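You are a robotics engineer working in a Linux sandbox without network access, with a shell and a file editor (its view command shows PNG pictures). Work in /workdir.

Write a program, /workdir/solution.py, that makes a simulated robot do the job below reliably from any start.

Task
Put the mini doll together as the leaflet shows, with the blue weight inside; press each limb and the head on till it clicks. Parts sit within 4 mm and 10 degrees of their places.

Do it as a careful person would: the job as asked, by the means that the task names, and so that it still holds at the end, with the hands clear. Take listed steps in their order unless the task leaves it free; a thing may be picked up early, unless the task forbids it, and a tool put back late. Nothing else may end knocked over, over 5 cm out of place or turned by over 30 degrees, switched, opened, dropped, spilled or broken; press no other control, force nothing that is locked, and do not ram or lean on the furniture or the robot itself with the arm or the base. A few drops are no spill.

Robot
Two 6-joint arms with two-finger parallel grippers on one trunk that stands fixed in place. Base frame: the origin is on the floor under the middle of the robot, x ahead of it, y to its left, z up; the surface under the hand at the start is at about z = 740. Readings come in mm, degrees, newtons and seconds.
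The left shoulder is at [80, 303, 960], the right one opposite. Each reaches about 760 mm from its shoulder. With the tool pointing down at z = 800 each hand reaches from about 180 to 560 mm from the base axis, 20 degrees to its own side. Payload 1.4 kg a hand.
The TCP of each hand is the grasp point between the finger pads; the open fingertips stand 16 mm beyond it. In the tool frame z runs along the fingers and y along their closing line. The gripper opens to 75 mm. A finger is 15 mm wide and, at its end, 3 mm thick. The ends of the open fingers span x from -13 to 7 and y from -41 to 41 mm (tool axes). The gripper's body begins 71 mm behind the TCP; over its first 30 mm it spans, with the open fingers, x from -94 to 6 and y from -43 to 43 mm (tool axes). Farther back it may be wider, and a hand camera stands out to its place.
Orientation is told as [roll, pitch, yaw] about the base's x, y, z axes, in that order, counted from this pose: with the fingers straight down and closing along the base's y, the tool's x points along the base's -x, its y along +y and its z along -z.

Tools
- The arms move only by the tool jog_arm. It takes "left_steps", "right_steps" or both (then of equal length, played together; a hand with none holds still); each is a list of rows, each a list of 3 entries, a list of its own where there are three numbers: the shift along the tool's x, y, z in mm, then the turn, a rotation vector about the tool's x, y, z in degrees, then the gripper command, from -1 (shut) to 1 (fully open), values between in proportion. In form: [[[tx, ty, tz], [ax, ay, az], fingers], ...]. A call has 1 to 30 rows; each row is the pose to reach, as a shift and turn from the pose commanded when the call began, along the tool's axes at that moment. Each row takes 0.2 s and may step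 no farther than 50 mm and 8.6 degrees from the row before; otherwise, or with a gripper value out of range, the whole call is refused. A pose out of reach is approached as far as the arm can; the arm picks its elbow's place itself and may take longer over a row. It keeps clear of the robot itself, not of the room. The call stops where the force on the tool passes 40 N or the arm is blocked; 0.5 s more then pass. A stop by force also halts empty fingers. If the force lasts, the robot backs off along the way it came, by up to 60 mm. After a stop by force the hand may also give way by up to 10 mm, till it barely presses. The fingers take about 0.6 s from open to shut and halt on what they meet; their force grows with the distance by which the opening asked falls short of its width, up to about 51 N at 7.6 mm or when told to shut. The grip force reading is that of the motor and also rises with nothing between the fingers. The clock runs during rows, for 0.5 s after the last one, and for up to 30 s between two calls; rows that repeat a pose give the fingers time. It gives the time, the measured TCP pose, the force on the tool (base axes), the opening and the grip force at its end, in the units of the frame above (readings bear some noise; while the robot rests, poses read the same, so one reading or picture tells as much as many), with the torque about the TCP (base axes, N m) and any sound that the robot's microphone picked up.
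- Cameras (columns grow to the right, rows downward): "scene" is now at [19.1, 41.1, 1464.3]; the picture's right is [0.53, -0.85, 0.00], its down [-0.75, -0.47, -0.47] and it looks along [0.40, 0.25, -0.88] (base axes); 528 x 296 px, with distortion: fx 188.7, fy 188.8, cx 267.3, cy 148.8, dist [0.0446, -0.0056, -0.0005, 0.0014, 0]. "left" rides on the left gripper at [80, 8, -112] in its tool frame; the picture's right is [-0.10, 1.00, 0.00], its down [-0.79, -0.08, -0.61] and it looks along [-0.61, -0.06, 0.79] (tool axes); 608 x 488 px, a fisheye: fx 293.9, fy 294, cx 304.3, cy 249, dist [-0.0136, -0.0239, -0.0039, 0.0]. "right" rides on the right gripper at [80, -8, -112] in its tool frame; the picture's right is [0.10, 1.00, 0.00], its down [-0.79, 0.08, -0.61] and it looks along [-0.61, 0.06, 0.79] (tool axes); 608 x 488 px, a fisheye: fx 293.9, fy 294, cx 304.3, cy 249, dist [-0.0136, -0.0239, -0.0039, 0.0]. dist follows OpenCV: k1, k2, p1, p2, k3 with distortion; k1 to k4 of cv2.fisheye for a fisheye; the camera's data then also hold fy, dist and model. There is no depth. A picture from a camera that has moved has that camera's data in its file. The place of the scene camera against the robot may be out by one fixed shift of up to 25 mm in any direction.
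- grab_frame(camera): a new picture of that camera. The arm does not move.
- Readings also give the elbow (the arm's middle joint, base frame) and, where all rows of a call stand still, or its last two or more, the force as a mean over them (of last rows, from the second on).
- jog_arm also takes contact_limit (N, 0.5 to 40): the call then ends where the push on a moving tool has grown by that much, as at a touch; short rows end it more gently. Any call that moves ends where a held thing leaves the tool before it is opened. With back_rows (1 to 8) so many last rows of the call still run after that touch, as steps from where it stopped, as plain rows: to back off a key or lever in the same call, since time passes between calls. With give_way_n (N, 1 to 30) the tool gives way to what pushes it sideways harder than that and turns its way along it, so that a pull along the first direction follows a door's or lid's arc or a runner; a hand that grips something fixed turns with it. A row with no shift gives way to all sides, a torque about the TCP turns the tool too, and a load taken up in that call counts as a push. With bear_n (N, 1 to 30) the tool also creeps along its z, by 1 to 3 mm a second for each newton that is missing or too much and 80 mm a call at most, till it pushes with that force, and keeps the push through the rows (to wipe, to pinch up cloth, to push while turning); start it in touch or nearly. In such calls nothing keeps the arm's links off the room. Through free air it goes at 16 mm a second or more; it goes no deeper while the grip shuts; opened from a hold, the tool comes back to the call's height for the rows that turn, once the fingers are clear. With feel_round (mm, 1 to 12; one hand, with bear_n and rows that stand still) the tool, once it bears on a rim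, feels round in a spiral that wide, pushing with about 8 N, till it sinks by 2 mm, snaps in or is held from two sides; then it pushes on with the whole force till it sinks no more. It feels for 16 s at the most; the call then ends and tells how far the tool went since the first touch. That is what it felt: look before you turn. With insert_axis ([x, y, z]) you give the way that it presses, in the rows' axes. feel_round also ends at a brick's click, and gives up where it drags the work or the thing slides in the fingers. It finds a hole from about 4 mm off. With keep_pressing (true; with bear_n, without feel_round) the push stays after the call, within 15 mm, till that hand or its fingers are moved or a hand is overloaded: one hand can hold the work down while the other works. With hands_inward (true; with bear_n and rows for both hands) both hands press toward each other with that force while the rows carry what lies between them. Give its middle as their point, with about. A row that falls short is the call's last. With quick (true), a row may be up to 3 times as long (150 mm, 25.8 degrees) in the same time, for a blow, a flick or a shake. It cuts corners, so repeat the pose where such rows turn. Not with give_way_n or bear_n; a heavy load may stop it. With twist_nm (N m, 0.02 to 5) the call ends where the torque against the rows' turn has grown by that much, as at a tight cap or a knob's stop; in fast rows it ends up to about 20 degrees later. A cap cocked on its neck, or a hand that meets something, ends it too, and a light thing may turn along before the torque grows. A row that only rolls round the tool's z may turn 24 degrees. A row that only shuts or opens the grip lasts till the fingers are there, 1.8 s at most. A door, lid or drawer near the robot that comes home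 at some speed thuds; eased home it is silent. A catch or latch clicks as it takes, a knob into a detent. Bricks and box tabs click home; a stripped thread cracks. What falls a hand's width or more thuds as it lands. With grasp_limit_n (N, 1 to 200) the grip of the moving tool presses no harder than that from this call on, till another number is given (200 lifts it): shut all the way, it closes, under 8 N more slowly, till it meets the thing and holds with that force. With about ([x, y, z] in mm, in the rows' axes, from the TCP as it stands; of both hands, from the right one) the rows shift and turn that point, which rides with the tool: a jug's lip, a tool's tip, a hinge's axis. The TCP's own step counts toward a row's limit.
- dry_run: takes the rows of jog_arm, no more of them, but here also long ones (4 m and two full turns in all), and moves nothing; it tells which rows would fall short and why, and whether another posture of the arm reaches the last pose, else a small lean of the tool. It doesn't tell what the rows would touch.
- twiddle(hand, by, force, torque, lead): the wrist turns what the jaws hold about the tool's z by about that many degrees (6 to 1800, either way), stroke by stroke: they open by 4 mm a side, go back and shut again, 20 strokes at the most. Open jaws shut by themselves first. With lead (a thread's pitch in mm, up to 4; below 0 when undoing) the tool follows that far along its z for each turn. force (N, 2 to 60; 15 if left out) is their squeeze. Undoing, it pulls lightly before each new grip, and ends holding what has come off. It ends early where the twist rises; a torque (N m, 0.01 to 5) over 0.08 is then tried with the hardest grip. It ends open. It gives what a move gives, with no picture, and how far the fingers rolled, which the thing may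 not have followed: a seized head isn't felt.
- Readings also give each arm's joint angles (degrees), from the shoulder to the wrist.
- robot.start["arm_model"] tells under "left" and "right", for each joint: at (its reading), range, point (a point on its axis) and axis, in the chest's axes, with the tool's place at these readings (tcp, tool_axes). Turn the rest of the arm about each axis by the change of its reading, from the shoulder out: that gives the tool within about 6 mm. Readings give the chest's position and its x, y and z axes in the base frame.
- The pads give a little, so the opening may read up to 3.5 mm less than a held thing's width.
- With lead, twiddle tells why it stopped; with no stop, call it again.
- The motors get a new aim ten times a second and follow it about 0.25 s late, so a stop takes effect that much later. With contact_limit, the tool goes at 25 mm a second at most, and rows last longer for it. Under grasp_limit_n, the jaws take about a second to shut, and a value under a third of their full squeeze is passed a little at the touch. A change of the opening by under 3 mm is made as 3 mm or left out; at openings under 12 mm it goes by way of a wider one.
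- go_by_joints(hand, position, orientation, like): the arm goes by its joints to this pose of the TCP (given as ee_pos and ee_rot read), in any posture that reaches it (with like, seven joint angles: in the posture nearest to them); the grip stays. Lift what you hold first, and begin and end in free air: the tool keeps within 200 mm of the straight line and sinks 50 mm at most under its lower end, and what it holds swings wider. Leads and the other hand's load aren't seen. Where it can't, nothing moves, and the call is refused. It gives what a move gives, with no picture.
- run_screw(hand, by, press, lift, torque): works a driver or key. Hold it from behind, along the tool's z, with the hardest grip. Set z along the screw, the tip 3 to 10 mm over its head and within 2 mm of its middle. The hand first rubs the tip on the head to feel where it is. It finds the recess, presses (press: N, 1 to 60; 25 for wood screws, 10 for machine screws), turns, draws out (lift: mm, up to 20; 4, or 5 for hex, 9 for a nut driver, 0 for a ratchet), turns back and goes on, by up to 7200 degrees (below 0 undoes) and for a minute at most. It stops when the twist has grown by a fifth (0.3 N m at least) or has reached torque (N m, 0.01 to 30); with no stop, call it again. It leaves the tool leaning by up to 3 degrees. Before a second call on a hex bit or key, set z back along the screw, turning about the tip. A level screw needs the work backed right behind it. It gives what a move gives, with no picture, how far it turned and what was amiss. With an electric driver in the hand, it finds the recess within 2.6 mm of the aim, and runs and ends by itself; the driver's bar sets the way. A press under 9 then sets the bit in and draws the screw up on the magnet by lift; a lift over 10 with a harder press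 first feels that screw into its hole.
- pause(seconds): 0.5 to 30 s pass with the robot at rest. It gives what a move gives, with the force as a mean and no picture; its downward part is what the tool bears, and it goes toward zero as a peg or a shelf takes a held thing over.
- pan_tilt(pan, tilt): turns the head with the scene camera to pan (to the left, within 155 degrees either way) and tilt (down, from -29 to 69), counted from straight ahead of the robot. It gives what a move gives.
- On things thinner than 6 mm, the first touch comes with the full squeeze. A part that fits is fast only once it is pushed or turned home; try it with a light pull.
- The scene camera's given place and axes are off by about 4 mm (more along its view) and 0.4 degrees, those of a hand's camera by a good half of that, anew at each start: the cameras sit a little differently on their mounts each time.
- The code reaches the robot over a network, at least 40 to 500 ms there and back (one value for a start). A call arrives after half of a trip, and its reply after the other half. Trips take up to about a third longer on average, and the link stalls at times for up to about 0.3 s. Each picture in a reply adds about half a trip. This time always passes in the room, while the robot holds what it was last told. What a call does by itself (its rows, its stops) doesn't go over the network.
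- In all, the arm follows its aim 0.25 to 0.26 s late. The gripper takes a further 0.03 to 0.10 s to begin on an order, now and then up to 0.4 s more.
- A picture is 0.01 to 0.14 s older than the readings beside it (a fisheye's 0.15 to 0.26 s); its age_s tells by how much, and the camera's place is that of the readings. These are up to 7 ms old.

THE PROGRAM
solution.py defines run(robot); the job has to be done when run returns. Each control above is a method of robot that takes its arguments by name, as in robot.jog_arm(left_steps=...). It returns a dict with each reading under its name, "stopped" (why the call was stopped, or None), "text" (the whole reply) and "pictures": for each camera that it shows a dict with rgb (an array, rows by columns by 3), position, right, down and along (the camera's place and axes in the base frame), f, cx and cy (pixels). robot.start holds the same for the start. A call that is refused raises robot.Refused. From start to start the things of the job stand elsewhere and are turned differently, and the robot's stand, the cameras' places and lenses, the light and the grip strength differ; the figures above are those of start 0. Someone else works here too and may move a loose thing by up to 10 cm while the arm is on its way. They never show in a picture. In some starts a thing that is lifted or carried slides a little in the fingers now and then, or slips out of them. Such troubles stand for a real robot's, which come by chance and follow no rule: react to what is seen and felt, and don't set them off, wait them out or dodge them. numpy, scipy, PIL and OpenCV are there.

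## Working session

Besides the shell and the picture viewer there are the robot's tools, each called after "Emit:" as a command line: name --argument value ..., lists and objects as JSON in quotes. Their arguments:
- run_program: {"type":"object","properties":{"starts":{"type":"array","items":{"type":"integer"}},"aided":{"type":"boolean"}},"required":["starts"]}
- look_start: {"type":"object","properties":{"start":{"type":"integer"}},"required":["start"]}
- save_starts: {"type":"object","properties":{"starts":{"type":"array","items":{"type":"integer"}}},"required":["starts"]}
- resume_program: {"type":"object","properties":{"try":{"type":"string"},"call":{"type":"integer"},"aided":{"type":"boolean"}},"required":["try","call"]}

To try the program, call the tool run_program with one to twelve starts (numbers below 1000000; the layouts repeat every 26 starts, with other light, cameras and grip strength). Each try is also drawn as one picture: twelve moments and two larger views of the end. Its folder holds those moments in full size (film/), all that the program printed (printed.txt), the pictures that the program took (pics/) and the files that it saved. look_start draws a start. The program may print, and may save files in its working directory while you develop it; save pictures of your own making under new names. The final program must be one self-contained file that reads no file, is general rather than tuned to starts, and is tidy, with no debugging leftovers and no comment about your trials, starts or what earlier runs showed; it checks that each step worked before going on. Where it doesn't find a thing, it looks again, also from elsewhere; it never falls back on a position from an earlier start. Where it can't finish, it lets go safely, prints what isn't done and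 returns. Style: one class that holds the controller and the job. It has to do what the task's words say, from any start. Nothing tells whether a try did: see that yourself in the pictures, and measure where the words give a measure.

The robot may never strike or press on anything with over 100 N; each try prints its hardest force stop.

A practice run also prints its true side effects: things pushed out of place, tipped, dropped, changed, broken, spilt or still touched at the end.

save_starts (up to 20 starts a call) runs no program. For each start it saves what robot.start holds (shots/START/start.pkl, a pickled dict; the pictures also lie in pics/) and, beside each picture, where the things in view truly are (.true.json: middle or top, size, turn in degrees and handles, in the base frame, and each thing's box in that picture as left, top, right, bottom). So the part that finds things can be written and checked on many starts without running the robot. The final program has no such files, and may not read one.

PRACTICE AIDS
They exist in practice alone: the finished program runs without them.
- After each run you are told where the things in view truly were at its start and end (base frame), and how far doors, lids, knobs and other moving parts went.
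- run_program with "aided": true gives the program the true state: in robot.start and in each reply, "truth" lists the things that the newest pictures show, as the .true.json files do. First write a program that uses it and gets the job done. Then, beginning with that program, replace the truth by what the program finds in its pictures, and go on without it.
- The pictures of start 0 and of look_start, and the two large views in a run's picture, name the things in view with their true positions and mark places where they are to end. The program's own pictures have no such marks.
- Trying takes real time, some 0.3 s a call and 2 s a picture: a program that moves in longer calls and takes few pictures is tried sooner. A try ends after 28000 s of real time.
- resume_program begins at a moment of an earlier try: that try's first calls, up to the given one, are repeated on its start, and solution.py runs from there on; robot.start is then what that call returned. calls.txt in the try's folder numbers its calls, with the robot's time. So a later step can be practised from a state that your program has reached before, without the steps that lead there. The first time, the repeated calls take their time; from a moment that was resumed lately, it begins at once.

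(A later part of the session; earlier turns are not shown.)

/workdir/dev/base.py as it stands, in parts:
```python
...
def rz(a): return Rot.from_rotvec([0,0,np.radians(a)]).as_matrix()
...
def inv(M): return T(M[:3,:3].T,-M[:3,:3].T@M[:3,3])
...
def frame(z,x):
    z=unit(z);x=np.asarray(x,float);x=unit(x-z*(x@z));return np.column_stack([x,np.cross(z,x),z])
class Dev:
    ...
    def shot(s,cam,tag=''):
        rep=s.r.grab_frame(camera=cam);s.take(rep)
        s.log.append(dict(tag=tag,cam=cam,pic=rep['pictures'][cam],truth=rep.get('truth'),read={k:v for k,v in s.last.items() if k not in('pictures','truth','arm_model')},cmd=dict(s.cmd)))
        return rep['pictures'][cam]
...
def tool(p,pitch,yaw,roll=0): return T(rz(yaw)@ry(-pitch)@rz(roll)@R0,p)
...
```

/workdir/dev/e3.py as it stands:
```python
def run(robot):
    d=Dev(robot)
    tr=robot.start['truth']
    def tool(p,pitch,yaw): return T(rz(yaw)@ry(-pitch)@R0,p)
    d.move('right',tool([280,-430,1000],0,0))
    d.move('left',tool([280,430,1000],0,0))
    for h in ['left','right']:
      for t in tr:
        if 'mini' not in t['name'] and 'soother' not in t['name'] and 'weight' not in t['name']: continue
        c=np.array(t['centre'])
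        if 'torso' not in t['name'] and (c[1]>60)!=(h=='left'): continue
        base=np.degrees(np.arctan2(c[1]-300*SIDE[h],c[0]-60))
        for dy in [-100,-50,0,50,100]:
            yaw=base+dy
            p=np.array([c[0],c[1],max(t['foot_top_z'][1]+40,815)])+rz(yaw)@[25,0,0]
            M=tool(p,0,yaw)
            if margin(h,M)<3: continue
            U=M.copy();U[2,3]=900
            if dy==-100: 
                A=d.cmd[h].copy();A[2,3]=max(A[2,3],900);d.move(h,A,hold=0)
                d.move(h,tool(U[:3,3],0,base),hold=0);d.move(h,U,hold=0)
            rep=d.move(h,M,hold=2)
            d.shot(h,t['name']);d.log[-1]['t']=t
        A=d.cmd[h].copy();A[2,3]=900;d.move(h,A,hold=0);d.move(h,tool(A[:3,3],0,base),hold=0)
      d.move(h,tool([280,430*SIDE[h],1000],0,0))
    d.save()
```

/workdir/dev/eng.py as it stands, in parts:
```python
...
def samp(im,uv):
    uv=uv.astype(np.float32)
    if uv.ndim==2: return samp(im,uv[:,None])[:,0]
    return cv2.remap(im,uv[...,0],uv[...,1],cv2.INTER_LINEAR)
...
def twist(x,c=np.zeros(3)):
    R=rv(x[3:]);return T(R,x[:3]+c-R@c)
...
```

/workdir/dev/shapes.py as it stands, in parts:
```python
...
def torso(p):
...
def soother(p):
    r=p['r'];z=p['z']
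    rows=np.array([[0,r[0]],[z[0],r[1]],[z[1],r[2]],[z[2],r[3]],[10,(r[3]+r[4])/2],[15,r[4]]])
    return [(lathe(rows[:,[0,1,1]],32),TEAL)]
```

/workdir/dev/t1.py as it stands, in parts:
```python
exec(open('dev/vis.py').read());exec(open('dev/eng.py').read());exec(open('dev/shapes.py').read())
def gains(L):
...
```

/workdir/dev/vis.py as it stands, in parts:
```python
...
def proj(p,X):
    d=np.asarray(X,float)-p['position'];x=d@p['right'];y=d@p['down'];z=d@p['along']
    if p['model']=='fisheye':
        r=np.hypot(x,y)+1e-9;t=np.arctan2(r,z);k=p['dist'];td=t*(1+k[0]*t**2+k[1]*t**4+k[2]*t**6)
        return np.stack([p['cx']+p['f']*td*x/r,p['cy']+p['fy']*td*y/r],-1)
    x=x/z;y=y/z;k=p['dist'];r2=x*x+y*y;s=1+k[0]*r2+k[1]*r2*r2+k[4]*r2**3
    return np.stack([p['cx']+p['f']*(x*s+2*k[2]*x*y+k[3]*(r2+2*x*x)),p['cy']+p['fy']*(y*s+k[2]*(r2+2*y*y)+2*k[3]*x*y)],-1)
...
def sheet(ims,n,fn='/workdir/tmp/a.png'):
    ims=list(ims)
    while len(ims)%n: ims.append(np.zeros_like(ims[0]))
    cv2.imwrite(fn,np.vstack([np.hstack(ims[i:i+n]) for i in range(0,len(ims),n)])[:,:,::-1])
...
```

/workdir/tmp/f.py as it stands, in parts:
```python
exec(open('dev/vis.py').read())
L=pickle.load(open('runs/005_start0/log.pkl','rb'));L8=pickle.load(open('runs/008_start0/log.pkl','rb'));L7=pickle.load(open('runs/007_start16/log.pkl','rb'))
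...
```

View /workdir/tmp/a.png

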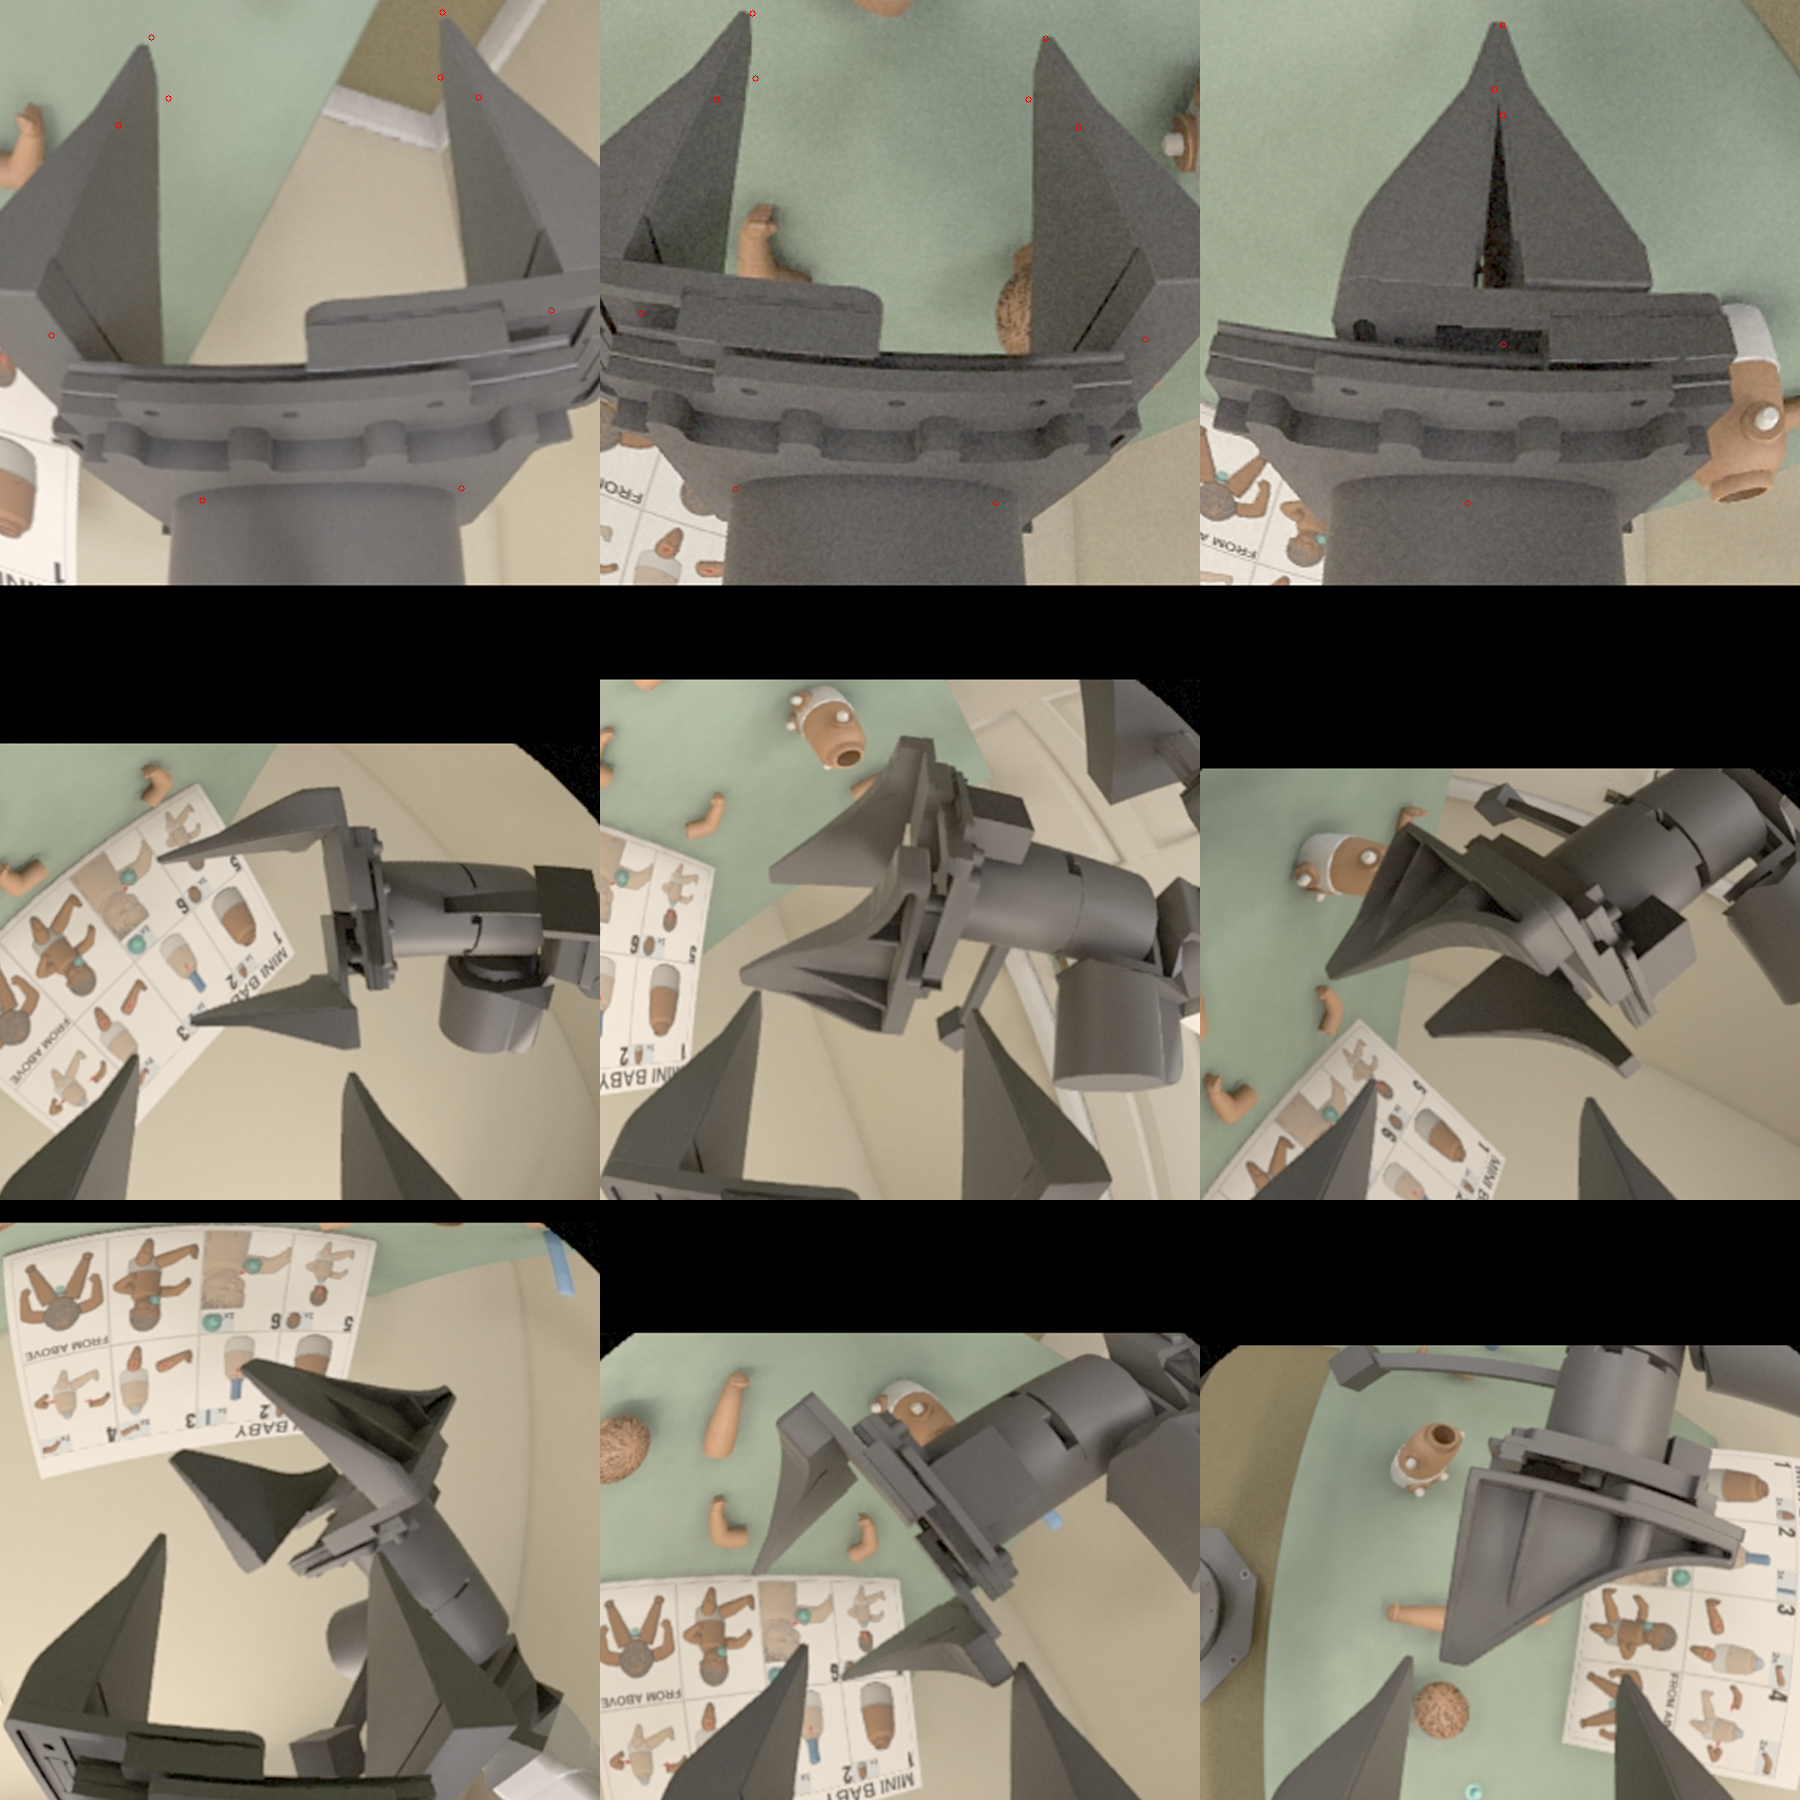

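```bash
cd /workdir; cat > tmp/lay.py <<'E'
exec(open('dev/vis.py').read());exec(open('dev/eng.py').read())
o=[];ALL={}
for s in range(26):
    st=pickle.load(open('shots/%d/start.pkl'%s,'rb'));p=st['pictures']['scene'];th={}
    for c in('scene','left','right'):
        for t in json.load(open('shots/%d/pics/000_%s.true.json'%(s,c)))['things']: th[(t['name'],tuple(t['centre']))]=t
    ALL[s]=list(th.values())
    k=3.4;W,H=360,240;u,v=np.meshgrid(np.arange(W),np.arange(H));X=np.stack([900-v*k,640-u*k,0*u+740],-1)
    im=samp(p['rgb'],proj(p,X));f=lambda c:(int((640-c[1])/k),int((900-c[0])/k))
    for t in th.values():
        n=t['name'].split()[-1];c=np.array(t['centre'])
        if n=='t-shirt' or n=='leaflet': continue
        cv2.circle(im,f(c),int(dict(torso=29,head=32,leg=14,arm=14).get(n,11)/k),dict(torso=(255,255,255),head=(255,0,0),leg=(255,255,0),arm=(255,0,255),weight=(0,0,255)).get(n,(0,255,255)),1)
        if n in('leg','arm','torso','head'): cv2.line(im,f(c),f(c+rz(t['yaw']+dict(leg=180,arm=0).get(n,-90))@[42,0,0]),(255,255,255))
    cv2.drawMarker(im,f([420,0]),(255,0,0),0,8);cv2.drawMarker(im,f([60,300]),(255,0,0),0,8);cv2.putText(im,'%d z%s'%(s,{t['foot_top_z'][0] for t in th.values() if 'torso' in t['name']}),(3,14),0,.45,(255,255,0))
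    o.append(im)
pickle.dump(ALL,open('tmp/layouts.pkl','wb'))
sheet(o,5)
E
python tmp/lay.py
```

```text
(no output)
```

View /workdir/tmp/a.png

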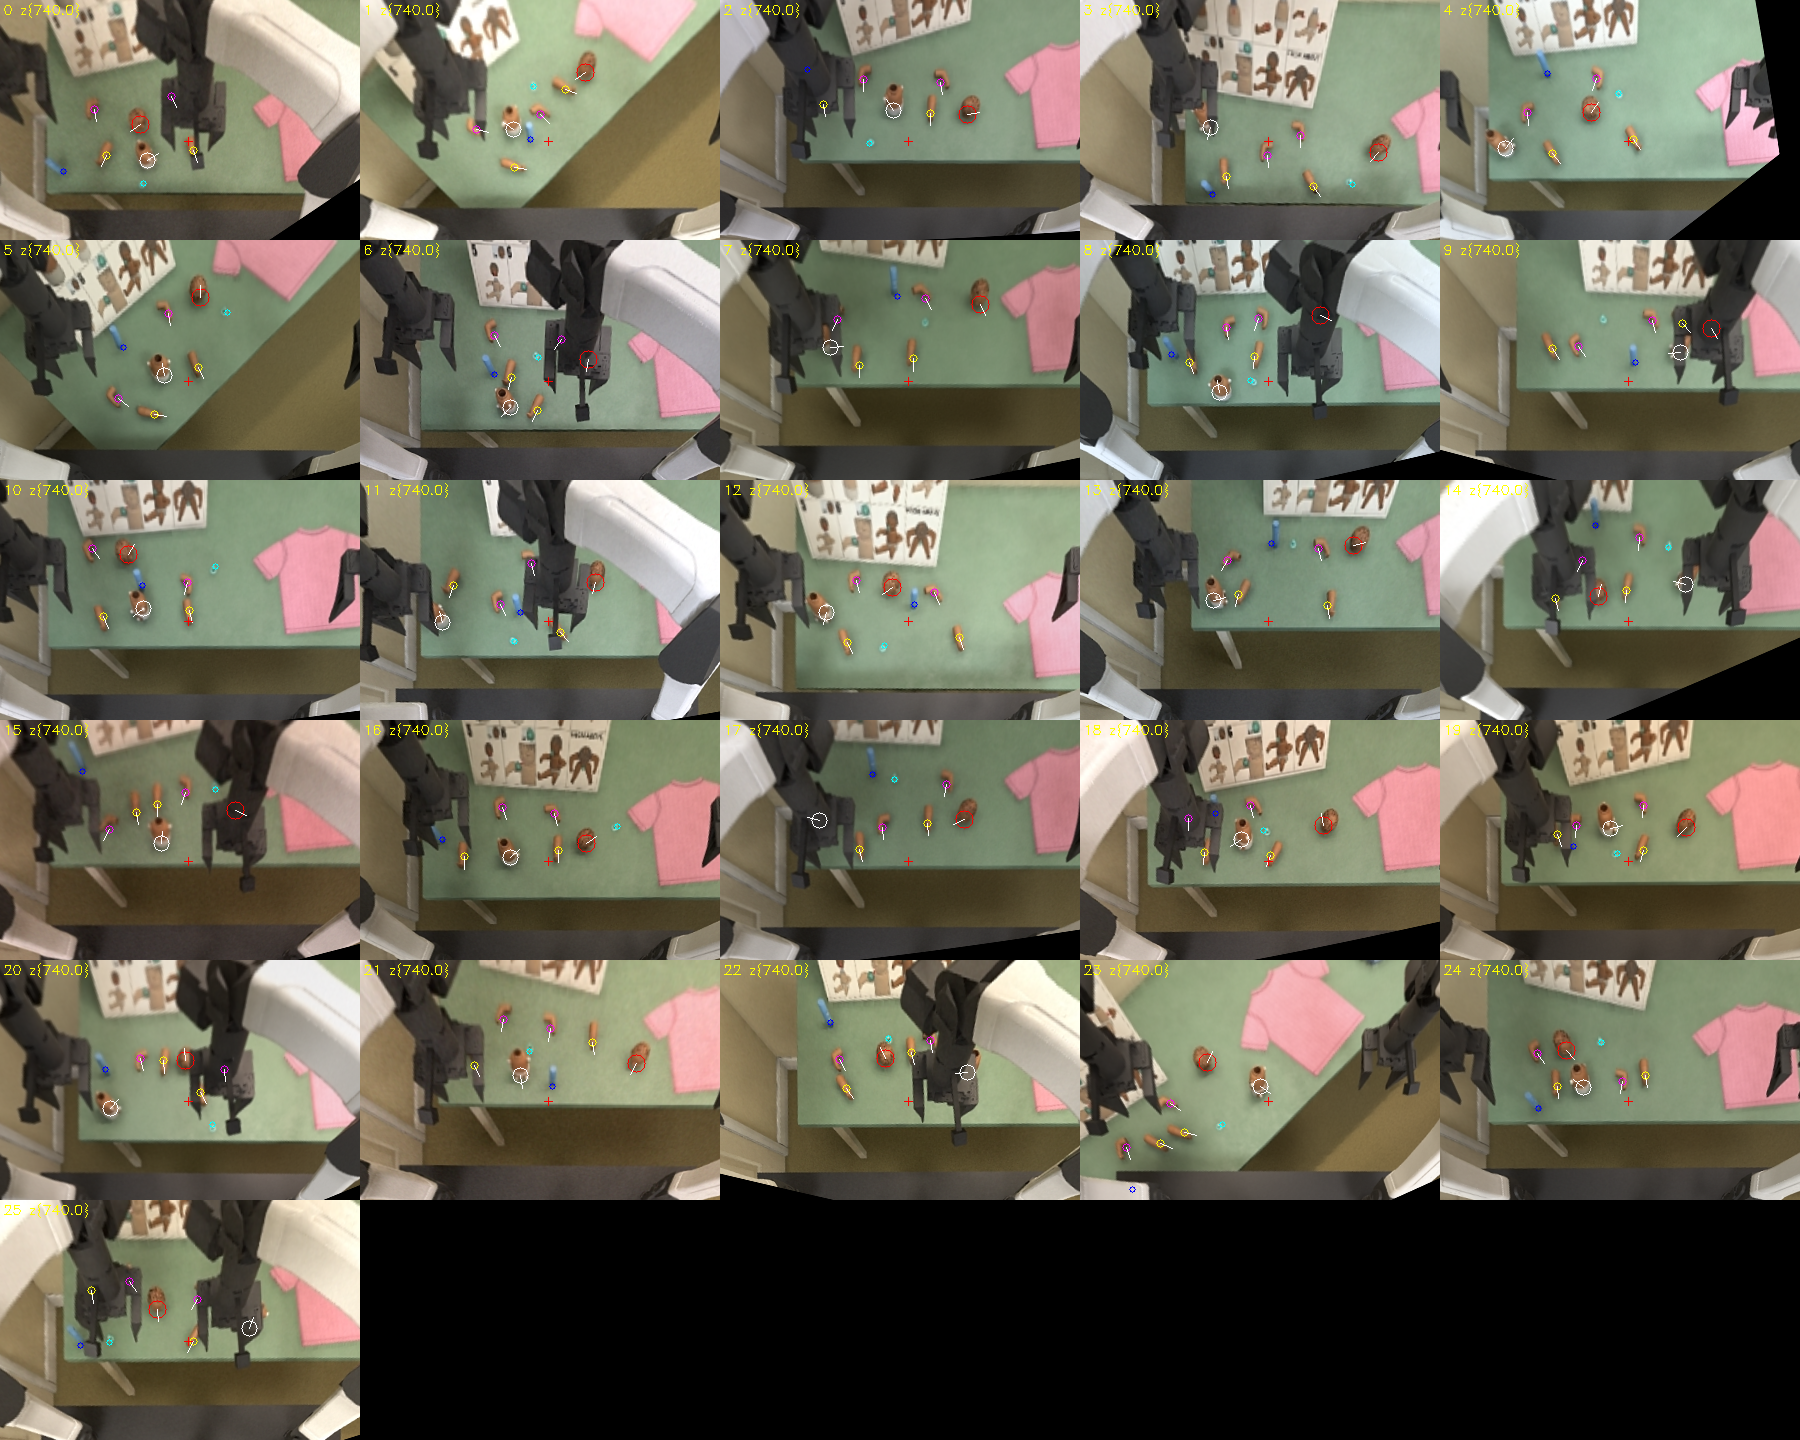

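```bash
mkdir -p /workdir/src; cd /workdir/src; cat > a_geometry.py <<'E'
"""Puts the mini doll together: weight, legs, arms, head and soother.

Millimetres, degrees and newtons throughout. A pose is a 4 x 4 matrix, a twist
is a shift followed by a rotation vector.
"""
from types import SimpleNamespace as Record

import cv2
import numpy as np
from scipy import ndimage
from scipy.interpolate import PchipInterpolator
from scipy.spatial import ConvexHull

RAD = np.pi / 180
TABLE = 740.0
UP = np.array([0.0, 0.0, 1.0])


# ------------------------------------------------------------------ geometry

def norm(v):
    return np.linalg.norm(v, axis=-1)


def unit(v):
    return np.asarray(v, float) / (norm(v)[..., None] + 1e-12)


def wrap(angle):
    return (angle + 180) % 360 - 180


def azimuth(v):
    return np.arctan2(v[..., 1], v[..., 0]) / RAD


def turn(axis, angle):
    """Pose(s) of a rotation about the x (0), y (1) or z (2) axis."""
    angle = np.asarray(angle, float) * RAD
    i, j = (axis + 1) % 3, (axis + 2) % 3
    m = np.zeros(angle.shape + (4, 4))
    m[..., axis, axis] = m[..., 3, 3] = 1
    m[..., i, i] = m[..., j, j] = np.cos(angle)
    m[..., j, i] = np.sin(angle)
    m[..., i, j] = -np.sin(angle)
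    return m


def shift(*p):
    """Pose(s) of a shift, given as one vector or as x, y, z."""
    p = np.asarray(p[0], float) if len(p) == 1 else np.stack(np.broadcast_arrays(*p), -1)
    m = np.zeros(p.shape[:-1] + (4, 4)) + np.eye(4)
    m[..., :3, 3] = p
    return m


def inverse(m):
    return np.linalg.inv(m)


def apply(m, p):
    return np.asarray(p, float) @ np.swapaxes(m[..., :3, :3], -1, -2) + (
        m[..., None, :3, 3] if np.ndim(p) > 1 else m[..., :3, 3])


def pose_of(twist):
    m = shift(twist[:3])
    m[:3, :3] = cv2.Rodrigues(np.asarray(twist[3:], float) * RAD)[0]
    return m


def twist_of(m):
    return np.r_[m[:3, 3], cv2.Rodrigues(m[:3, :3].copy())[0].ravel() / RAD]


def about(centre, twist):
    """Pose that shifts a point and turns about it."""
    return shift(centre) @ pose_of(twist) @ shift(-np.asarray(centre))


def twist_about(centre, m):
    return twist_of(shift(-np.asarray(centre)) @ m @ shift(centre))


def adjoint(m):
    """Takes twists from the frame m to the frame in which m is given."""
    a = np.zeros((6, 6))
    a[:3, :3] = a[3:, 3:] = m[:3, :3]
    a[:3, 3:] = np.cross(m[:3, 3], m[:3, :3].T).T * RAD
    return a


def between(a, b, n):
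    """n poses on the straight way from a to b, ending at b."""
    step = twist_of(inverse(a) @ b)
    return np.array([a @ pose_of(step * k / n) for k in range(1, n + 1)])


# ------------------------------------------------------------------ the arms

SIDE = {"left": 1, "right": -1}
OTHER = {"left": "right", "right": "left"}
DOWN = np.diag([-1.0, 1.0, -1.0, 1.0])
JOINT_LOW = np.array([-148, -88, 18, -88, 2, -118.0])
JOINT_HIGH = np.array([173, 118, 175, 88, 178, 118.0])
STIFFNESS = np.array([80, 80, 80, 10, 10, 10.0]) * RAD     # N m per degree
DEAD_BAND = np.array([0.3, 0.65, 0.45, 0.4, 0.4, 0.3])     # lag of a joint by friction
WRIST_TO_TCP = np.array([44, 0, 166.3])
OPEN = 75.0


def tool_pose(point, tilt, heading):
    """Fingers down, tilted towards the heading, closing level across it."""
    return shift(point) @ turn(2, heading) @ turn(1, -np.asarray(tilt)) @ DOWN


def links(hand, q):
    """Frames of the six joints and of the tool."""
    s, q = SIDE[hand], np.moveaxis(np.asarray(q, float), -1, 0)
    frames = [shift(60, 300 * s, 960) @ turn(2, -s * q[0])]
    for step in (shift(20, 0, 0) @ turn(1, q[1]), shift(0, 0, 264) @ turn(1, q[2] - 90),
                 shift(245, 0, 60) @ turn(1, q[3] - 90),
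                 shift(0, 0, -74) @ turn(0, s * (q[4] - 90)), turn(2, s * q[5]),
                 DOWN @ shift(WRIST_TO_TCP)):
        frames.append(frames[-1] @ step)
    return frames


def forward(hand, q):
    return links(hand, q)[-1]


def joint_twists(hand, q):
    """Twist about the base's origin of a degree of each joint, as columns."""
    s = SIDE[hand]
    frames = links(hand, q)
    axes = np.array([f[:3, i] * sign for f, i, sign in
                     zip(frames, (2, 1, 1, 1, 0, 2), (-s, 1, 1, 1, s, s))])
    points = np.array([f[:3, 3] for f in frames[:6]])
    return np.hstack([np.cross(points, axes) * RAD, axes]).T


def backward(hand, tool):
    """Joint angles for the tool pose(s); out of reach, the elbow comes out below its limit."""
    s = SIDE[hand]
    wrist = apply(tool, -WRIST_TO_TCP) - [60, 300 * s, 960]
    swing = azimuth(wrist)
    r = turn(2, -swing) @ tool @ DOWN
    pitch = np.arctan2(r[..., 0, 2], r[..., 2, 2])
    x = np.hypot(wrist[..., 0], wrist[..., 1]) + 74 * np.sin(pitch) - 20
    z = wrist[..., 2] + 74 * np.cos(pitch)
    upper, lower = 264, np.hypot(245, 60)
    bend = np.arccos(np.clip((x * x + z * z - upper ** 2 - lower ** 2) / (2 * upper * lower), -1, 1))
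    q2 = (np.arctan2(x, z) - np.arctan2(lower * np.sin(bend), upper + lower * np.cos(bend))) / RAD
    q3 = (bend + np.arctan2(60, 245)) / RAD
    return np.stack([-s * swing, q2, q3, wrap(pitch / RAD - q2 - q3 + 180),
                     90 - s * np.arcsin(np.clip(r[..., 1, 2], -1, 1)) / RAD,
                     s * np.arctan2(r[..., 1, 0], r[..., 1, 1]) / RAD], -1)


def joint_margin(q):
    return np.minimum(q - JOINT_LOW, JOINT_HIGH - q).min(-1)


def hand_balls(opening):
    """Balls (x, y, z, radius) in the tool frame that cover the hand; the fingers come first."""
    finger = [(4, 1.5, 12.5, 3.6), (3, 2, 7, 4.2), (-2, 2, 7, 4.2), (2.5, 2.5, 0, 4.8), (-6, 2.5, 0, 5.5),
              (2, 3, -9, 5.5), (-6, 3, -9, 6), (-14, 3, -9, 6), (1, 4.5, -20, 7), (-11, 4.5, -20, 7.5),
              (-22, 4, -20, 7), (-1, 7, -33, 9), (-17, 7, -33, 10), (-33, 6, -33, 9), (-3, 11, -50, 12),
              (-24, 11, -50, 13), (-46, 9, -48, 11), (-66, 9, -56, 10), (-86, 9, -62, 10),
              (-4, 11, -65, 11), (-26, 11, -65, 12), (-48, 11, -65, 12)]
    balls = [(x, s * (y + opening / 2), z, r) for s in (1, -1) for x, y, z, r in finger]
    balls += [(x, y, -80, 16) for x in (-8, -32, -56, -80) for y in (-32, -11, 11, 32)]
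    balls += [(-44, 0, z, 33) for z in (-105, -135, -165)] + [(-85, 0, -103, 24)]
    balls += [(83, 0, -116, 22), (58, 0, -122, 11), (38, 0, -124, 11), (16, 0, -126, 12), (-4, 0, -128, 12)]
    return np.array(balls, float)


def hand_hulls(opening):
    """Planes of the convex pieces of the hand that can hide things, in the tool frame."""
    pieces = [[(x, y, z) for x in (-94, 8) for y in (-50, 50) for z in (-57, -95)],
              [(x, y, z) for x in (-80, -12) for y in (-32, 32) for z in (-95, -230)],
              [(x, y, z) for x in (-20, 72) for y in (-10, 10) for z in (-115, -135)]]
    edge = [(8.5, 17.5, 4), (-2, 17.5, 4), (8.5, -10, 9), (8.5, -57, 25), (-68, -57, 22)]
    for s in (1, -1):
        pieces.append([(x, s * (opening / 2 + y), z) for x, z, thick in edge for y in (-1, thick)])
    return [ConvexHull(p).equations for p in pieces]
E
cat > b_models.py <<'E'


# ------------------------------------------------------- shapes of the parts
# The torso, head, weight and soother stand on their origin, with x to the doll's
# front. A limb has its origin in the mouth of its socket, x away from the torso.

SKIN, WHITE, HAIR, BLUE, TEAL, HOLE = range(1, 7)
VOXEL = 0.7


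def smooth(rows, n):
    k = np.arange(len(rows))
    return PchipInterpolator(k, np.asarray(rows, float))(np.linspace(0, k[-1], n * k[-1] + 1))


def loft(centres, u, v, n):
    """Closed grid of points through rings with these centres and half axes."""
    a = np.arange(n)[:, None] * 2 * np.pi / n
    grid = centres[:, None] + (1 + (np.pi / n) ** 2 / 3) * (np.cos(a) * u[:, None] + np.sin(a) * v[:, None])
    ends = [centres[i] + (grid[i] - centres[i]) * 0.01 for i in (0, -1)]
    return np.concatenate([ends[0][None], grid, ends[1][None]])


def lathe(rows, n):
    """Rings about z from rows of z, half x[, half y[, centre x]]."""
    rows = np.asarray(rows, float).T
    zero = 0 * rows[0]
    return loft(np.c_[rows[3] if len(rows) > 3 else zero, zero, rows[0]],
                np.c_[rows[1], zero, zero], np.c_[zero, rows[min(2, len(rows) - 1)], zero], n)


def egg(centre, radii, n=20):
    a = np.linspace(0.12, np.pi - 0.12, n // 2 + 1)
    return lathe(np.c_[-np.cos(a), np.sin(a)], n) * radii + centre


def stud(seat, radius):
    """A flat boss with its white peg."""
    rows = [(-10, radius), (-5, radius), (-2.5, radius), (-0.6, radius), (0, radius - 0.6),
            (0, 4.62), (2.4, 4.6), (4.8, 4.6), (7.1, 3.3)]
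    return apply(seat @ turn(1, 90), lathe(rows, 28)), [SKIN] * 6 + [WHITE] * 4


HIP = {s: shift(24.55, 15.8 * s, 14.8) @ turn(2, 22.25 * s) for s in (1, -1)}
SHOULDER = {s: shift(2.94, 28.15 * s, 67.9) @ turn(2, 76.64 * s) for s in (1, -1)}


def torso_shape():
    nappy = smooth([(2, 22.83, 25.82), (9.9, 24.13, 27.95), (17.9, 24.79, 28.53),
                    (26.8, 25.75, 29.13), (35.68, 24.98, 28.96)], 3)
    chest = smooth([(35.98, 24.73, 28.31), (44.7, 24.11, 28.04), (55.6, 23.45, 27.19),
                    (66.5, 22.52, 26.55), (74.5, 21.98, 24.87), (80.4, 21.29, 22.99),
                    (85.4, 18.1, 18.48), (88.4, 16.29, 16.03)], 3)
    neck = [(91.4, 13.73, 13.73), (94.3, 13.73, 13.73), (95.3, 12.22, 12.22), (95.3, 11.13, 11.13)]
    body = lathe(np.vstack([(0, 19.33, 22.42), nappy, chest, neck]), 72)
    colours = [SKIN] + [WHITE] * (len(nappy) + 1) + [SKIN] * (len(chest) + 3) + [HOLE]
    return ([(body, colours)] + [stud(seat, 12.24) for seat in HIP.values()]
            + [stud(seat, 10.26) for seat in SHOULDER.values()])


def leg_shape():
    rows = smooth([(0, 13.6, 13.63, 0), (6.9, 13.83, 13.85, 0), (14.7, 13.86, 13.92, -0.09),
                   (23.6, 13.69, 13.6, -0.12), (32.4, 12.25, 12.33, -0.85), (41.3, 11.32, 11.08, -1.95),
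                   (49.2, 10.56, 10.59, -3), (57, 9.33, 9.26, -3.88), (64.9, 8.02, 7.97, -4.9),
                   (72.7, 7.09, 7.06, -5.77)], 4)
    shank = apply(turn(1, 90) @ turn(2, 180), lathe(np.vstack([(0, 4.8, 4.8, 0), rows]), 40))
    return [(shank, [HOLE] + [SKIN] * (len(rows) + 1)),
            (egg((74.24, 0, 3.31), (6.27, 8.66, 16.88), 32), SKIN),
            (egg((75.12, 0, 15.84), (2.98, 8.43, 4.53), 16), SKIN)]


def arm_shape(side):
    rows = smooth([(0, 0, 0, 10.65, 10.68, 0), (7.25, 0, 0, 10.73, 10.82, 0),
                   (14.49, -0.09, 0.04, 10.97, 10.87, 2), (21.74, 0.67, 0.07, 10.52, 10.46, 12),
                   (29.2, 3.01, 0.11, 10.12, 9.94, 40), (29.61, 6.16, 0.24, 9.83, 9.68, 68),
                   (32.79, 18.63, 0.59, 8.42, 8.25, 78), (35.37, 27.95, 0.86, 7.46, 7.16, 80),
                   (36.46, 36.23, 1.29, 6.94, 6.67, 80), (36.36, 41.49, 1.44, 7.05, 8.04, 80)], 4)
    rows = np.vstack([(0, 0, 0, 4.8, 4.8, 0), rows])
    bend, zero = rows[:, 5] * RAD, 0 * rows[:, 0]
    limb = loft(rows[:, :3], np.c_[-np.sin(bend), np.cos(bend), zero] * rows[:, 3:4],
                np.c_[zero, zero, rows[:, 4]], 36)
    pieces = [(limb, [HOLE] + [SKIN] * len(rows)),
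              (egg((36.41, 41.98, 1.39), (7.03, 8.98, 7.89)), SKIN),
              (egg((36.15, 48.15, 1.68), (5.22, 2.28, 9.05)), SKIN),
              (egg((31.09, 44.75, 2.11), (3.77, 2.57, 5.21)), SKIN)]
    return [(grid * [1, -side, 1], colour) for grid, colour in pieces]


def head_shape():
    ball = egg((0, 0, 0), (1, 1, 1), 72)
    x, y, z = np.moveaxis(ball, 2, 0)
    bulge = -0.16 * x * z - 0.55 * z * (1 - z * z) - 0.08 * x * y * y + 0.6 * z * y * y
    skull = ball * ((29.93, 27.18, 30.61) + bulge[..., None]) + (1.12, 0, 36.43)
    pieces = [(lathe(np.c_[[0, 4, 8, 12, 17], np.linspace(17.72, 18.6, 5)], 48), SKIN), (skull, HAIR),
              (egg((9.14, 0, 22.37), (20.44, 22.37, 20.6), 48), SKIN),
              (egg((17.79, 0, 10.72), (6.76, 8.56, 8.96), 24), SKIN),
              (egg((28.52, 0, 27.36), (5.27, 4.53, 3.39), 16), SKIN),
              (egg((32.08, 0, 17.85), (2.96, 4.81, 2.63), 16), SKIN)]
    for s in (1, -1):
        pieces += [(egg((16.36, 10.66 * s, 21.24), (11.3, 10.26, 11.69), 24), SKIN),
                   (egg((0, 27 * s, 29.83), (4.78, 3.17, 7.06), 24), SKIN)]
    return pieces


def weight_shape():
    return [(lathe([(0, 9.4)] + [(z, 10.35) for z in np.linspace(1, 79.9, 21)] + [(80.9, 9.4)], 36), BLUE)]


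def soother_shape():
    return [(lathe([(0, 10), (1.8, 10.16), (3.4, 6.8), (4.8, 4.55), (9.7, 4.3), (14.5, 4.1)], 32), TEAL)]


def mesh_edges(grid, colours):
    """Per edge: middle, the normals and colours of its two faces, length, way across it."""
    beside = np.roll(grid, -1, 1)
    normal = unit(np.cross(beside[1:] - grid[:-1], grid[1:] - beside[:-1]))
    centre = (grid[1:] + grid[:-1] + beside[1:] + beside[:-1]) / 4
    normal *= np.sign(((centre - centre.mean((0, 1))) * normal).sum())
    along = [(grid[1:] + grid[:-1]) / 2, np.roll(normal, 1, 1), normal, colours, colours,
             norm(grid[1:] - grid[:-1]), centre - np.roll(centre, 1, 1)]
    around = [(grid + beside)[1:-1] / 2, normal[:-1], normal[1:], colours[:-1], colours[1:],
              norm(beside - grid)[1:-1], centre[1:] - centre[:-1]]
    return [np.concatenate([x.reshape(-1, *x.shape[2:]) for x in pair]) for pair in zip(along, around)]


def fill_voxels(model, grid, colours):
    points, labels = [], []
    closed = np.concatenate([grid, grid[:, :1]], 1)
    for a, b, colour in zip(closed, closed[1:], colours[:, 0]):
        band = np.linspace(a, b, int(norm(b - a).max() / VOXEL * 2) + 2)
        steps = int(norm(np.diff(band, axis=1)).max() / VOXEL * 2) + 2
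        points.append(np.linspace(band[:, :-1], band[:, 1:], steps).reshape(-1, 3))
        labels.append(np.full(len(points[-1]), colour))
    index = ((np.concatenate(points) - model.corner) / VOXEL).astype(int)
    low, high = index.min(0) - 1, index.max(0) + 2
    piece = np.zeros(high - low, np.uint8)
    piece[tuple((index - low).T)] = np.concatenate(labels)
    piece[ndimage.binary_fill_holes(piece > 0) & (piece == 0)] = np.bincount(colours.ravel()).argmax()
    room = model.voxels[tuple(map(slice, low, high))]
    room[room == 0] = piece[room == 0]


def build_model(pieces, balls):
    """Edges for the outline, voxels for what a part hides, balls for keeping clear of it."""
    pieces = [(grid, np.broadcast_to(np.reshape(colour, (-1, 1)), (len(grid) - 1, grid.shape[1])))
              for grid, colour in pieces]
    columns = [np.concatenate(c) for c in zip(*[mesh_edges(*piece) for piece in pieces])]
    model = Record(**dict(zip(("point", "normal1", "normal2", "colour1", "colour2", "length", "across"), columns)))
    low, high = model.point.min(0), model.point.max(0)
    model.middle, model.corner = (low + high) / 2, low - 3
    model.radius = norm(model.point - model.middle).max() + 1
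    model.voxels = np.zeros(np.ceil((high - low + 6) / VOXEL).astype(int), np.uint8)
    for piece in pieces:
        fill_voxels(model, *piece)
    model.balls = np.array(balls, float)
    return model


def build_models():
    pegs = [(*apply(seat, (2, 0, 0)), 6) for seat in (*HIP.values(), *SHOULDER.values())]
    models = {
        "torso": build_model(torso_shape(), [(0, y, z, r) for y in (-4, 4) for z, r in
                                             ((14, 25), (30, 26), (50, 24), (68, 22))] + [(0, 0, 85, 16)] + pegs),
        "leg": build_model(leg_shape(), [(6, 0, 0, 14), (21, 0, 0, 14), (36, 0, -1, 12), (49, 0, -3, 11),
                                         (61, 0, -4, 9), (73, 0, -4, 9), (74, 0, 11, 9)]),
        "head": build_model(head_shape(), [(1, 0, 36, 31), (0, 0, 8, 19), (16, 0, 20, 19)]),
        "weight": build_model(weight_shape(), [(0, 0, z, 11.5) for z in np.linspace(7, 74, 6)]),
        "soother": build_model(soother_shape(), [(0, 0, 2, 10), (0, 0, 10, 5)])}
    for name, s in SIDE.items():
        models[name + " arm"] = build_model(arm_shape(s), [
            (5, 0, 0, 11), (16, 0, 0, 11), (28, -3 * s, 0, 10.5), (32, -16 * s, 0, 9),
            (35, -29 * s, 1, 8), (36, -42 * s, 1, 9)])
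    return models
E
cat > c_vision.py <<'E'


# -------------------------------------------------------------------- vision

FOCAL = 294.0      # misfits are counted in pixels of a hand camera


def soft(x):
    return 1 / (1 + np.exp(-np.clip(x, -30, 30)))


def table_colour(rgb):
    """Median colour of the green table top, or None where too little of it shows."""
    small = cv2.blur(rgb, (5, 5))[::3, ::3].astype(float)
    green = (small[..., 1] > 1.05 * small[..., [0, 2]].max(2)) & (small[..., 1] > 50)
    if green.sum() < 500:
        return None
    return np.median(small[green] / small[green][:, 1:2], 0) * np.median(small[green][:, 1])


def camera_pose(picture):
    z = unit(picture["along"])
    x = unit(np.cross(picture["down"], z))
    pose = shift(picture["position"])
    pose[:3, :3] = np.c_[x, np.cross(z, x), z]
    return pose


def make_view(picture, table):
    """Lens data and, for each colour of the parts, how much each pixel looks like it."""
    view = Record(focal=np.array([picture["f"], picture["fy"]]), centre=np.array([picture["cx"], picture["cy"]]),
                  lens=picture["dist"], fisheye=picture["model"] == "fisheye", rgb=picture["rgb"])
    image = (picture["rgb"] * (np.array([0.84, 1, 0.84]) * table[1] / table)).astype(np.float32)
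    r, g, b = cv2.split(image)
    view.tone = cv2.merge([0.12 * (r + g + b), r - g, 0.5 * (g - b)])
    r, g, b = cv2.split(cv2.GaussianBlur(image, (0, 0), 0.7))
    red, blue = np.log((r + 4) / (g + 4)), np.log((b + 4) / (g + 4))
    light = (r + g + b) / np.float32(2.68 * table[1])
    skin = soft((red - 0.27) / 0.04) * soft((-blue - 0.14) / 0.05)
    grey = soft((0.2 - red) / 0.04) * soft((red + 0.085) / 0.02) * soft((blue + 0.28) / 0.05)
    view.like = {
        SKIN: skin,
        HAIR: np.maximum(skin, soft((red - 0.1) / 0.05) * soft((1 - light) / 0.1) * soft((-blue - 0.05) / 0.05)),
        WHITE: grey * soft((light - 0.55) / 0.08) * soft((0.12 - blue) / 0.04),
        BLUE: soft((blue - 0.03) / 0.035) * soft((-red - 0.14) / 0.04),
        TEAL: soft((-red - 0.3) / 0.035) * soft((blue + 0.2) / 0.04) * soft((0.1 - blue) / 0.04),
        HOLE: np.clip(0.3 - 0.9 * np.log(light + 0.02), 0, 3) * soft((red - 0.1) / 0.05)}
    view.green = (soft((-red - 0.06) / 0.025) * soft((-blue - 0.04) / 0.03) * soft((red + 0.36) / 0.03)
                  * soft((light - 0.13) / 0.03))
    view.pink = soft((red - 0.27) / 0.04) * soft((blue + 0.08) / 0.03)
    view.dark = grey * soft((0.62 - light) / 0.06)
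    view.black = grey * soft((0.42 - light) / 0.05)
    return view


def project(view, p):
    """Pixels of points in the camera frame."""
    k, xy, z = view.lens, p[..., :2], p[..., 2:]
    if view.fisheye:
        r = norm(xy)[..., None] + 1e-9
        t = np.arctan2(r, z)
        xy = xy / r * np.where(t < 1.45, t * np.polyval([*k[3::-1], 1], t * t), 9)
    else:
        xy = np.clip(xy / np.maximum(z, 1e-3), -3, 3)
        x, y = xy[..., :1], xy[..., 1:]
        r2 = x * x + y * y
        xy = xy * np.polyval([k[4], k[1], k[0], 1], r2) + np.concatenate(
            [2 * k[2] * x * y + k[3] * (r2 + 2 * x * x), k[2] * (r2 + 2 * y * y) + 2 * k[3] * x * y], -1)
    return view.centre + view.focal * xy


def in_picture(view, uv, border=1):
    inside = ((uv > border) & (uv < np.array(view.green.shape[::-1]) - 1 - border)).all(-1)
    return inside & (norm(uv - view.centre) < 301 - border) if view.fisheye else inside


def sample(image, uv):
    if uv.ndim == 2:
        return sample(image, uv[:, None])[:, 0]
    uv = uv.astype(np.float32)
    return cv2.remap(image, uv[..., 0], uv[..., 1], cv2.INTER_LINEAR)


def cast_on_model(model, pose, rays):
    """Distance and colour of what the camera's rays first hit of a part."""
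    eye, rays = inverse(pose)[:3, 3], rays @ pose[:3, :3]
    distance, colour = np.full(len(rays), np.inf), np.zeros(len(rays), np.uint8)
    middle = rays @ (model.middle - eye)
    near = np.flatnonzero(norm(model.middle - eye) ** 2 - middle ** 2 < model.radius ** 2)
    if len(near):
        t = middle[near, None] + np.arange(-model.radius, model.radius, 1.2)
        index = ((eye - model.corner + t[..., None] * rays[near, None]) / VOXEL).astype(int)
        index = np.clip(index, 0, np.array(model.voxels.shape) - 1)
        hits = model.voxels[index[..., 0], index[..., 1], index[..., 2]] * (t > 0)
        first = np.arange(len(near)), (hits > 0).argmax(1)
        colour[near] = hits[first]
        distance[near] = np.where(hits[first] > 0, t[first], np.inf)
    return distance, colour


def cast_on_hulls(hulls, rays):
    """Distance at which the camera's rays first enter one of these convex bodies."""
    distance = np.full(len(rays), np.inf)
    for planes in hulls:
        slope = rays @ planes[:, :3].T + 1e-12
        t = -planes[:, 3] / slope
        enter, leave = np.where(slope < 0, t, -np.inf).max(1), np.where(slope > 0, t, np.inf).min(1)
        distance = np.where((enter < leave) & (enter > 0), np.minimum(distance, enter), distance)
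    return distance


def outline(view, model, pose, around):
    """The points of a part's outline and markings that should show at this pose."""
    sight = model.point - inverse(pose)[:3, 3]
    facing1, facing2 = (sight * model.normal1).sum(1), (sight * model.normal2).sum(1)
    marking = (model.colour1 != model.colour2) & (facing1 < 0) & (facing2 < 0)
    k = np.flatnonzero(((facing1 * facing2 < 0) | marking) & (model.length > 0.15))
    facing1, facing2, marking, sight = facing1[k], facing2[k], marking[k], unit(sight[k])
    colour1, colour2, across = model.colour1[k], model.colour2[k], model.across[k]

    tangent = unit(np.cross(across, model.normal1[k] + model.normal2[k]))
    sideways = np.cross(tangent, sight)
    sideways *= np.sign((sideways * across).sum(1) * np.where((colour1 == WHITE) | (colour2 == HOLE), -1, 1))[:, None]
    outward = np.abs(facing2)[:, None] * model.normal1[k] + np.abs(facing1)[:, None] * model.normal2[k]
    outward = unit(np.where(marking[:, None], sideways, outward))
    hole = (colour1 == HOLE) | (colour2 == HOLE)
    colour = np.where(marking, np.where(hole, HOLE, SKIN), np.where(facing1 < 0, colour1, colour2))
    length = model.length[k] * np.abs((tangent * np.cross(outward, sight)).sum(1))

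    point, outward = apply(pose, model.point[k]), outward @ pose[:3, :3].T
    depth, rays = norm(point), unit(point + 1.3 * outward)
    distance, behind = np.full(len(k), np.inf), np.zeros(len(k), int)
    for other, place in [(model, pose)] + around.parts:
        d, c = cast_on_model(other, place, rays)
        behind, distance = np.where(d < distance, c, behind), np.minimum(distance, d)
    alike = (behind == colour) | (np.isin(behind, (SKIN, HAIR, HOLE)) & np.isin(colour, (SKIN, HAIR)))
    swap = (colour == WHITE) & (behind == SKIN)
    colour, behind = np.where(swap, SKIN, colour), np.where(swap, WHITE, behind)
    outward[swap] *= -1
    frontal = -np.maximum(facing1, facing2) / depth > 0.25
    shows = np.where(marking, (distance > depth - 5) & ((behind == WHITE) | hole) & frontal,
                     (distance > depth - 1.5) & ~alike)
    shows &= (cast_on_hulls(around.hulls, rays) > depth) & in_picture(view, project(view, point), 6)
    return Record(local=model.point[k][shows], point=point[shows], outward=outward[shows], colour=colour[shows],
                  behind=behind[shows], length=np.minimum(length * FOCAL / depth, 4)[shows])


def find_edges(view, line, reach):
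    """Seeks the edge within so many pixels of each outline point; notes its plane and how sure it is."""
    sight = unit(line.point)
    steps = np.arange(-reach - 5, reach + 5.01, 0.5)
    uv = project(view, sight[:, None] + steps[:, None] * line.outward[:, None] / FOCAL)
    like = np.zeros(uv.shape[:2], np.float32)
    for colour in np.unique(line.colour):
        like[line.colour == colour] = sample(view.like[colour], uv[line.colour == colour])
    tone, inside = sample(view.tone, uv), in_picture(view, uv)
    rows, j = np.arange(len(sight)), np.arange(8, len(steps) - 8)

    def mean(values, first, last):
        return sum(values[:, j + t] for t in range(first, last + 1)) / (last - first + 1)

    change = mean(tone, -4, -2) - mean(tone, 2, 4)
    score = np.clip(mean(like, -6, -3) - mean(like, 3, 6), 0, 1) * inside[:, j - 8] * inside[:, j + 8]
    score = score * norm(change) / (norm(change) + 15)
    best = (score * np.exp(-0.5 * (steps[j] / (reach + 1)) ** 2)).argmax(1)
    slope = np.einsum("ijk,ik->ij", tone[:, :-2] - tone[:, 2:], unit(change[rows, best]))
    window = j[best, None] + np.arange(-3, 4)
    window = window[rows, slope[rows[:, None], window - 1].argmax(1), None] + np.arange(-3, 4)
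    slope = slope[rows[:, None], window - 1]
    slope = np.clip(slope - 0.4 * slope.max(1, keepdims=True), 0, None) + 1e-9
    line.offset = (slope * steps[window]).sum(1) / slope.sum(1)
    line.plane = line.outward - line.offset[:, None] / FOCAL * sight
    finger = np.where((line.behind == WHITE)[:, None], sample(view.black, uv), sample(view.dark, uv))
    line.clear = 1 - mean(finger, 3, 8)[rows, best]
    line.sure = np.clip((score[rows, best] * line.clear - 0.15) / 0.3, 0, 1)


def fit_part(view, model, expected, spread, around, start=None, reaches=(8, 5, 3, 2, 2)):
    """Pose in the camera frame at which a part's outline lies on the picture's edges.

    Twists are taken about the part's middle. Besides the pose, the result holds what
    the picture alone says there (information, gradient) and the share that matches.
    """
    pose = expected if start is None else start
    prior = np.linalg.inv(spread)
    anchor = apply(expected, model.middle)
    for reach in reaches:
        line = outline(view, model, pose, around)
        if len(line.point) < 8:
            return Record(pose=pose, match=0.0, shown=0.0, matched=0.0, oddness=0.0)
        find_edges(view, line, reach)
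        scale = max(0.4, reach / 4)
        for power in (1, 1.5, 1.5, None):
            point, middle = apply(pose, line.local), apply(pose, model.middle)
            slope = FOCAL / norm(point)[:, None] * line.plane
            misfit = (slope * point).sum(1)
            slope = np.c_[slope, np.cross(point - middle, slope) * RAD]
            weight = line.sure * line.length / (1 + (misfit / scale) ** 2) ** (power or 1.5) / (6 * scale ** 2)
            information, gradient = slope.T @ (slope * weight[:, None]), slope.T @ (weight * misfit)
            away = twist_about(anchor, pose @ inverse(expected))
            if power:
                pose = about(middle, -np.linalg.solve(information + prior, gradient + prior @ away)) @ pose
    shown = (line.length * np.maximum(line.clear, 0.3)).sum()
    matched = (line.sure * line.length * np.exp(-(misfit / 1.5) ** 2)).sum()
    return Record(pose=pose, information=information, gradient=gradient, shown=shown, matched=matched,
                  match=matched / (shown + 1e-9), oddness=away @ prior @ away)
E
```

```text
(no output)
```

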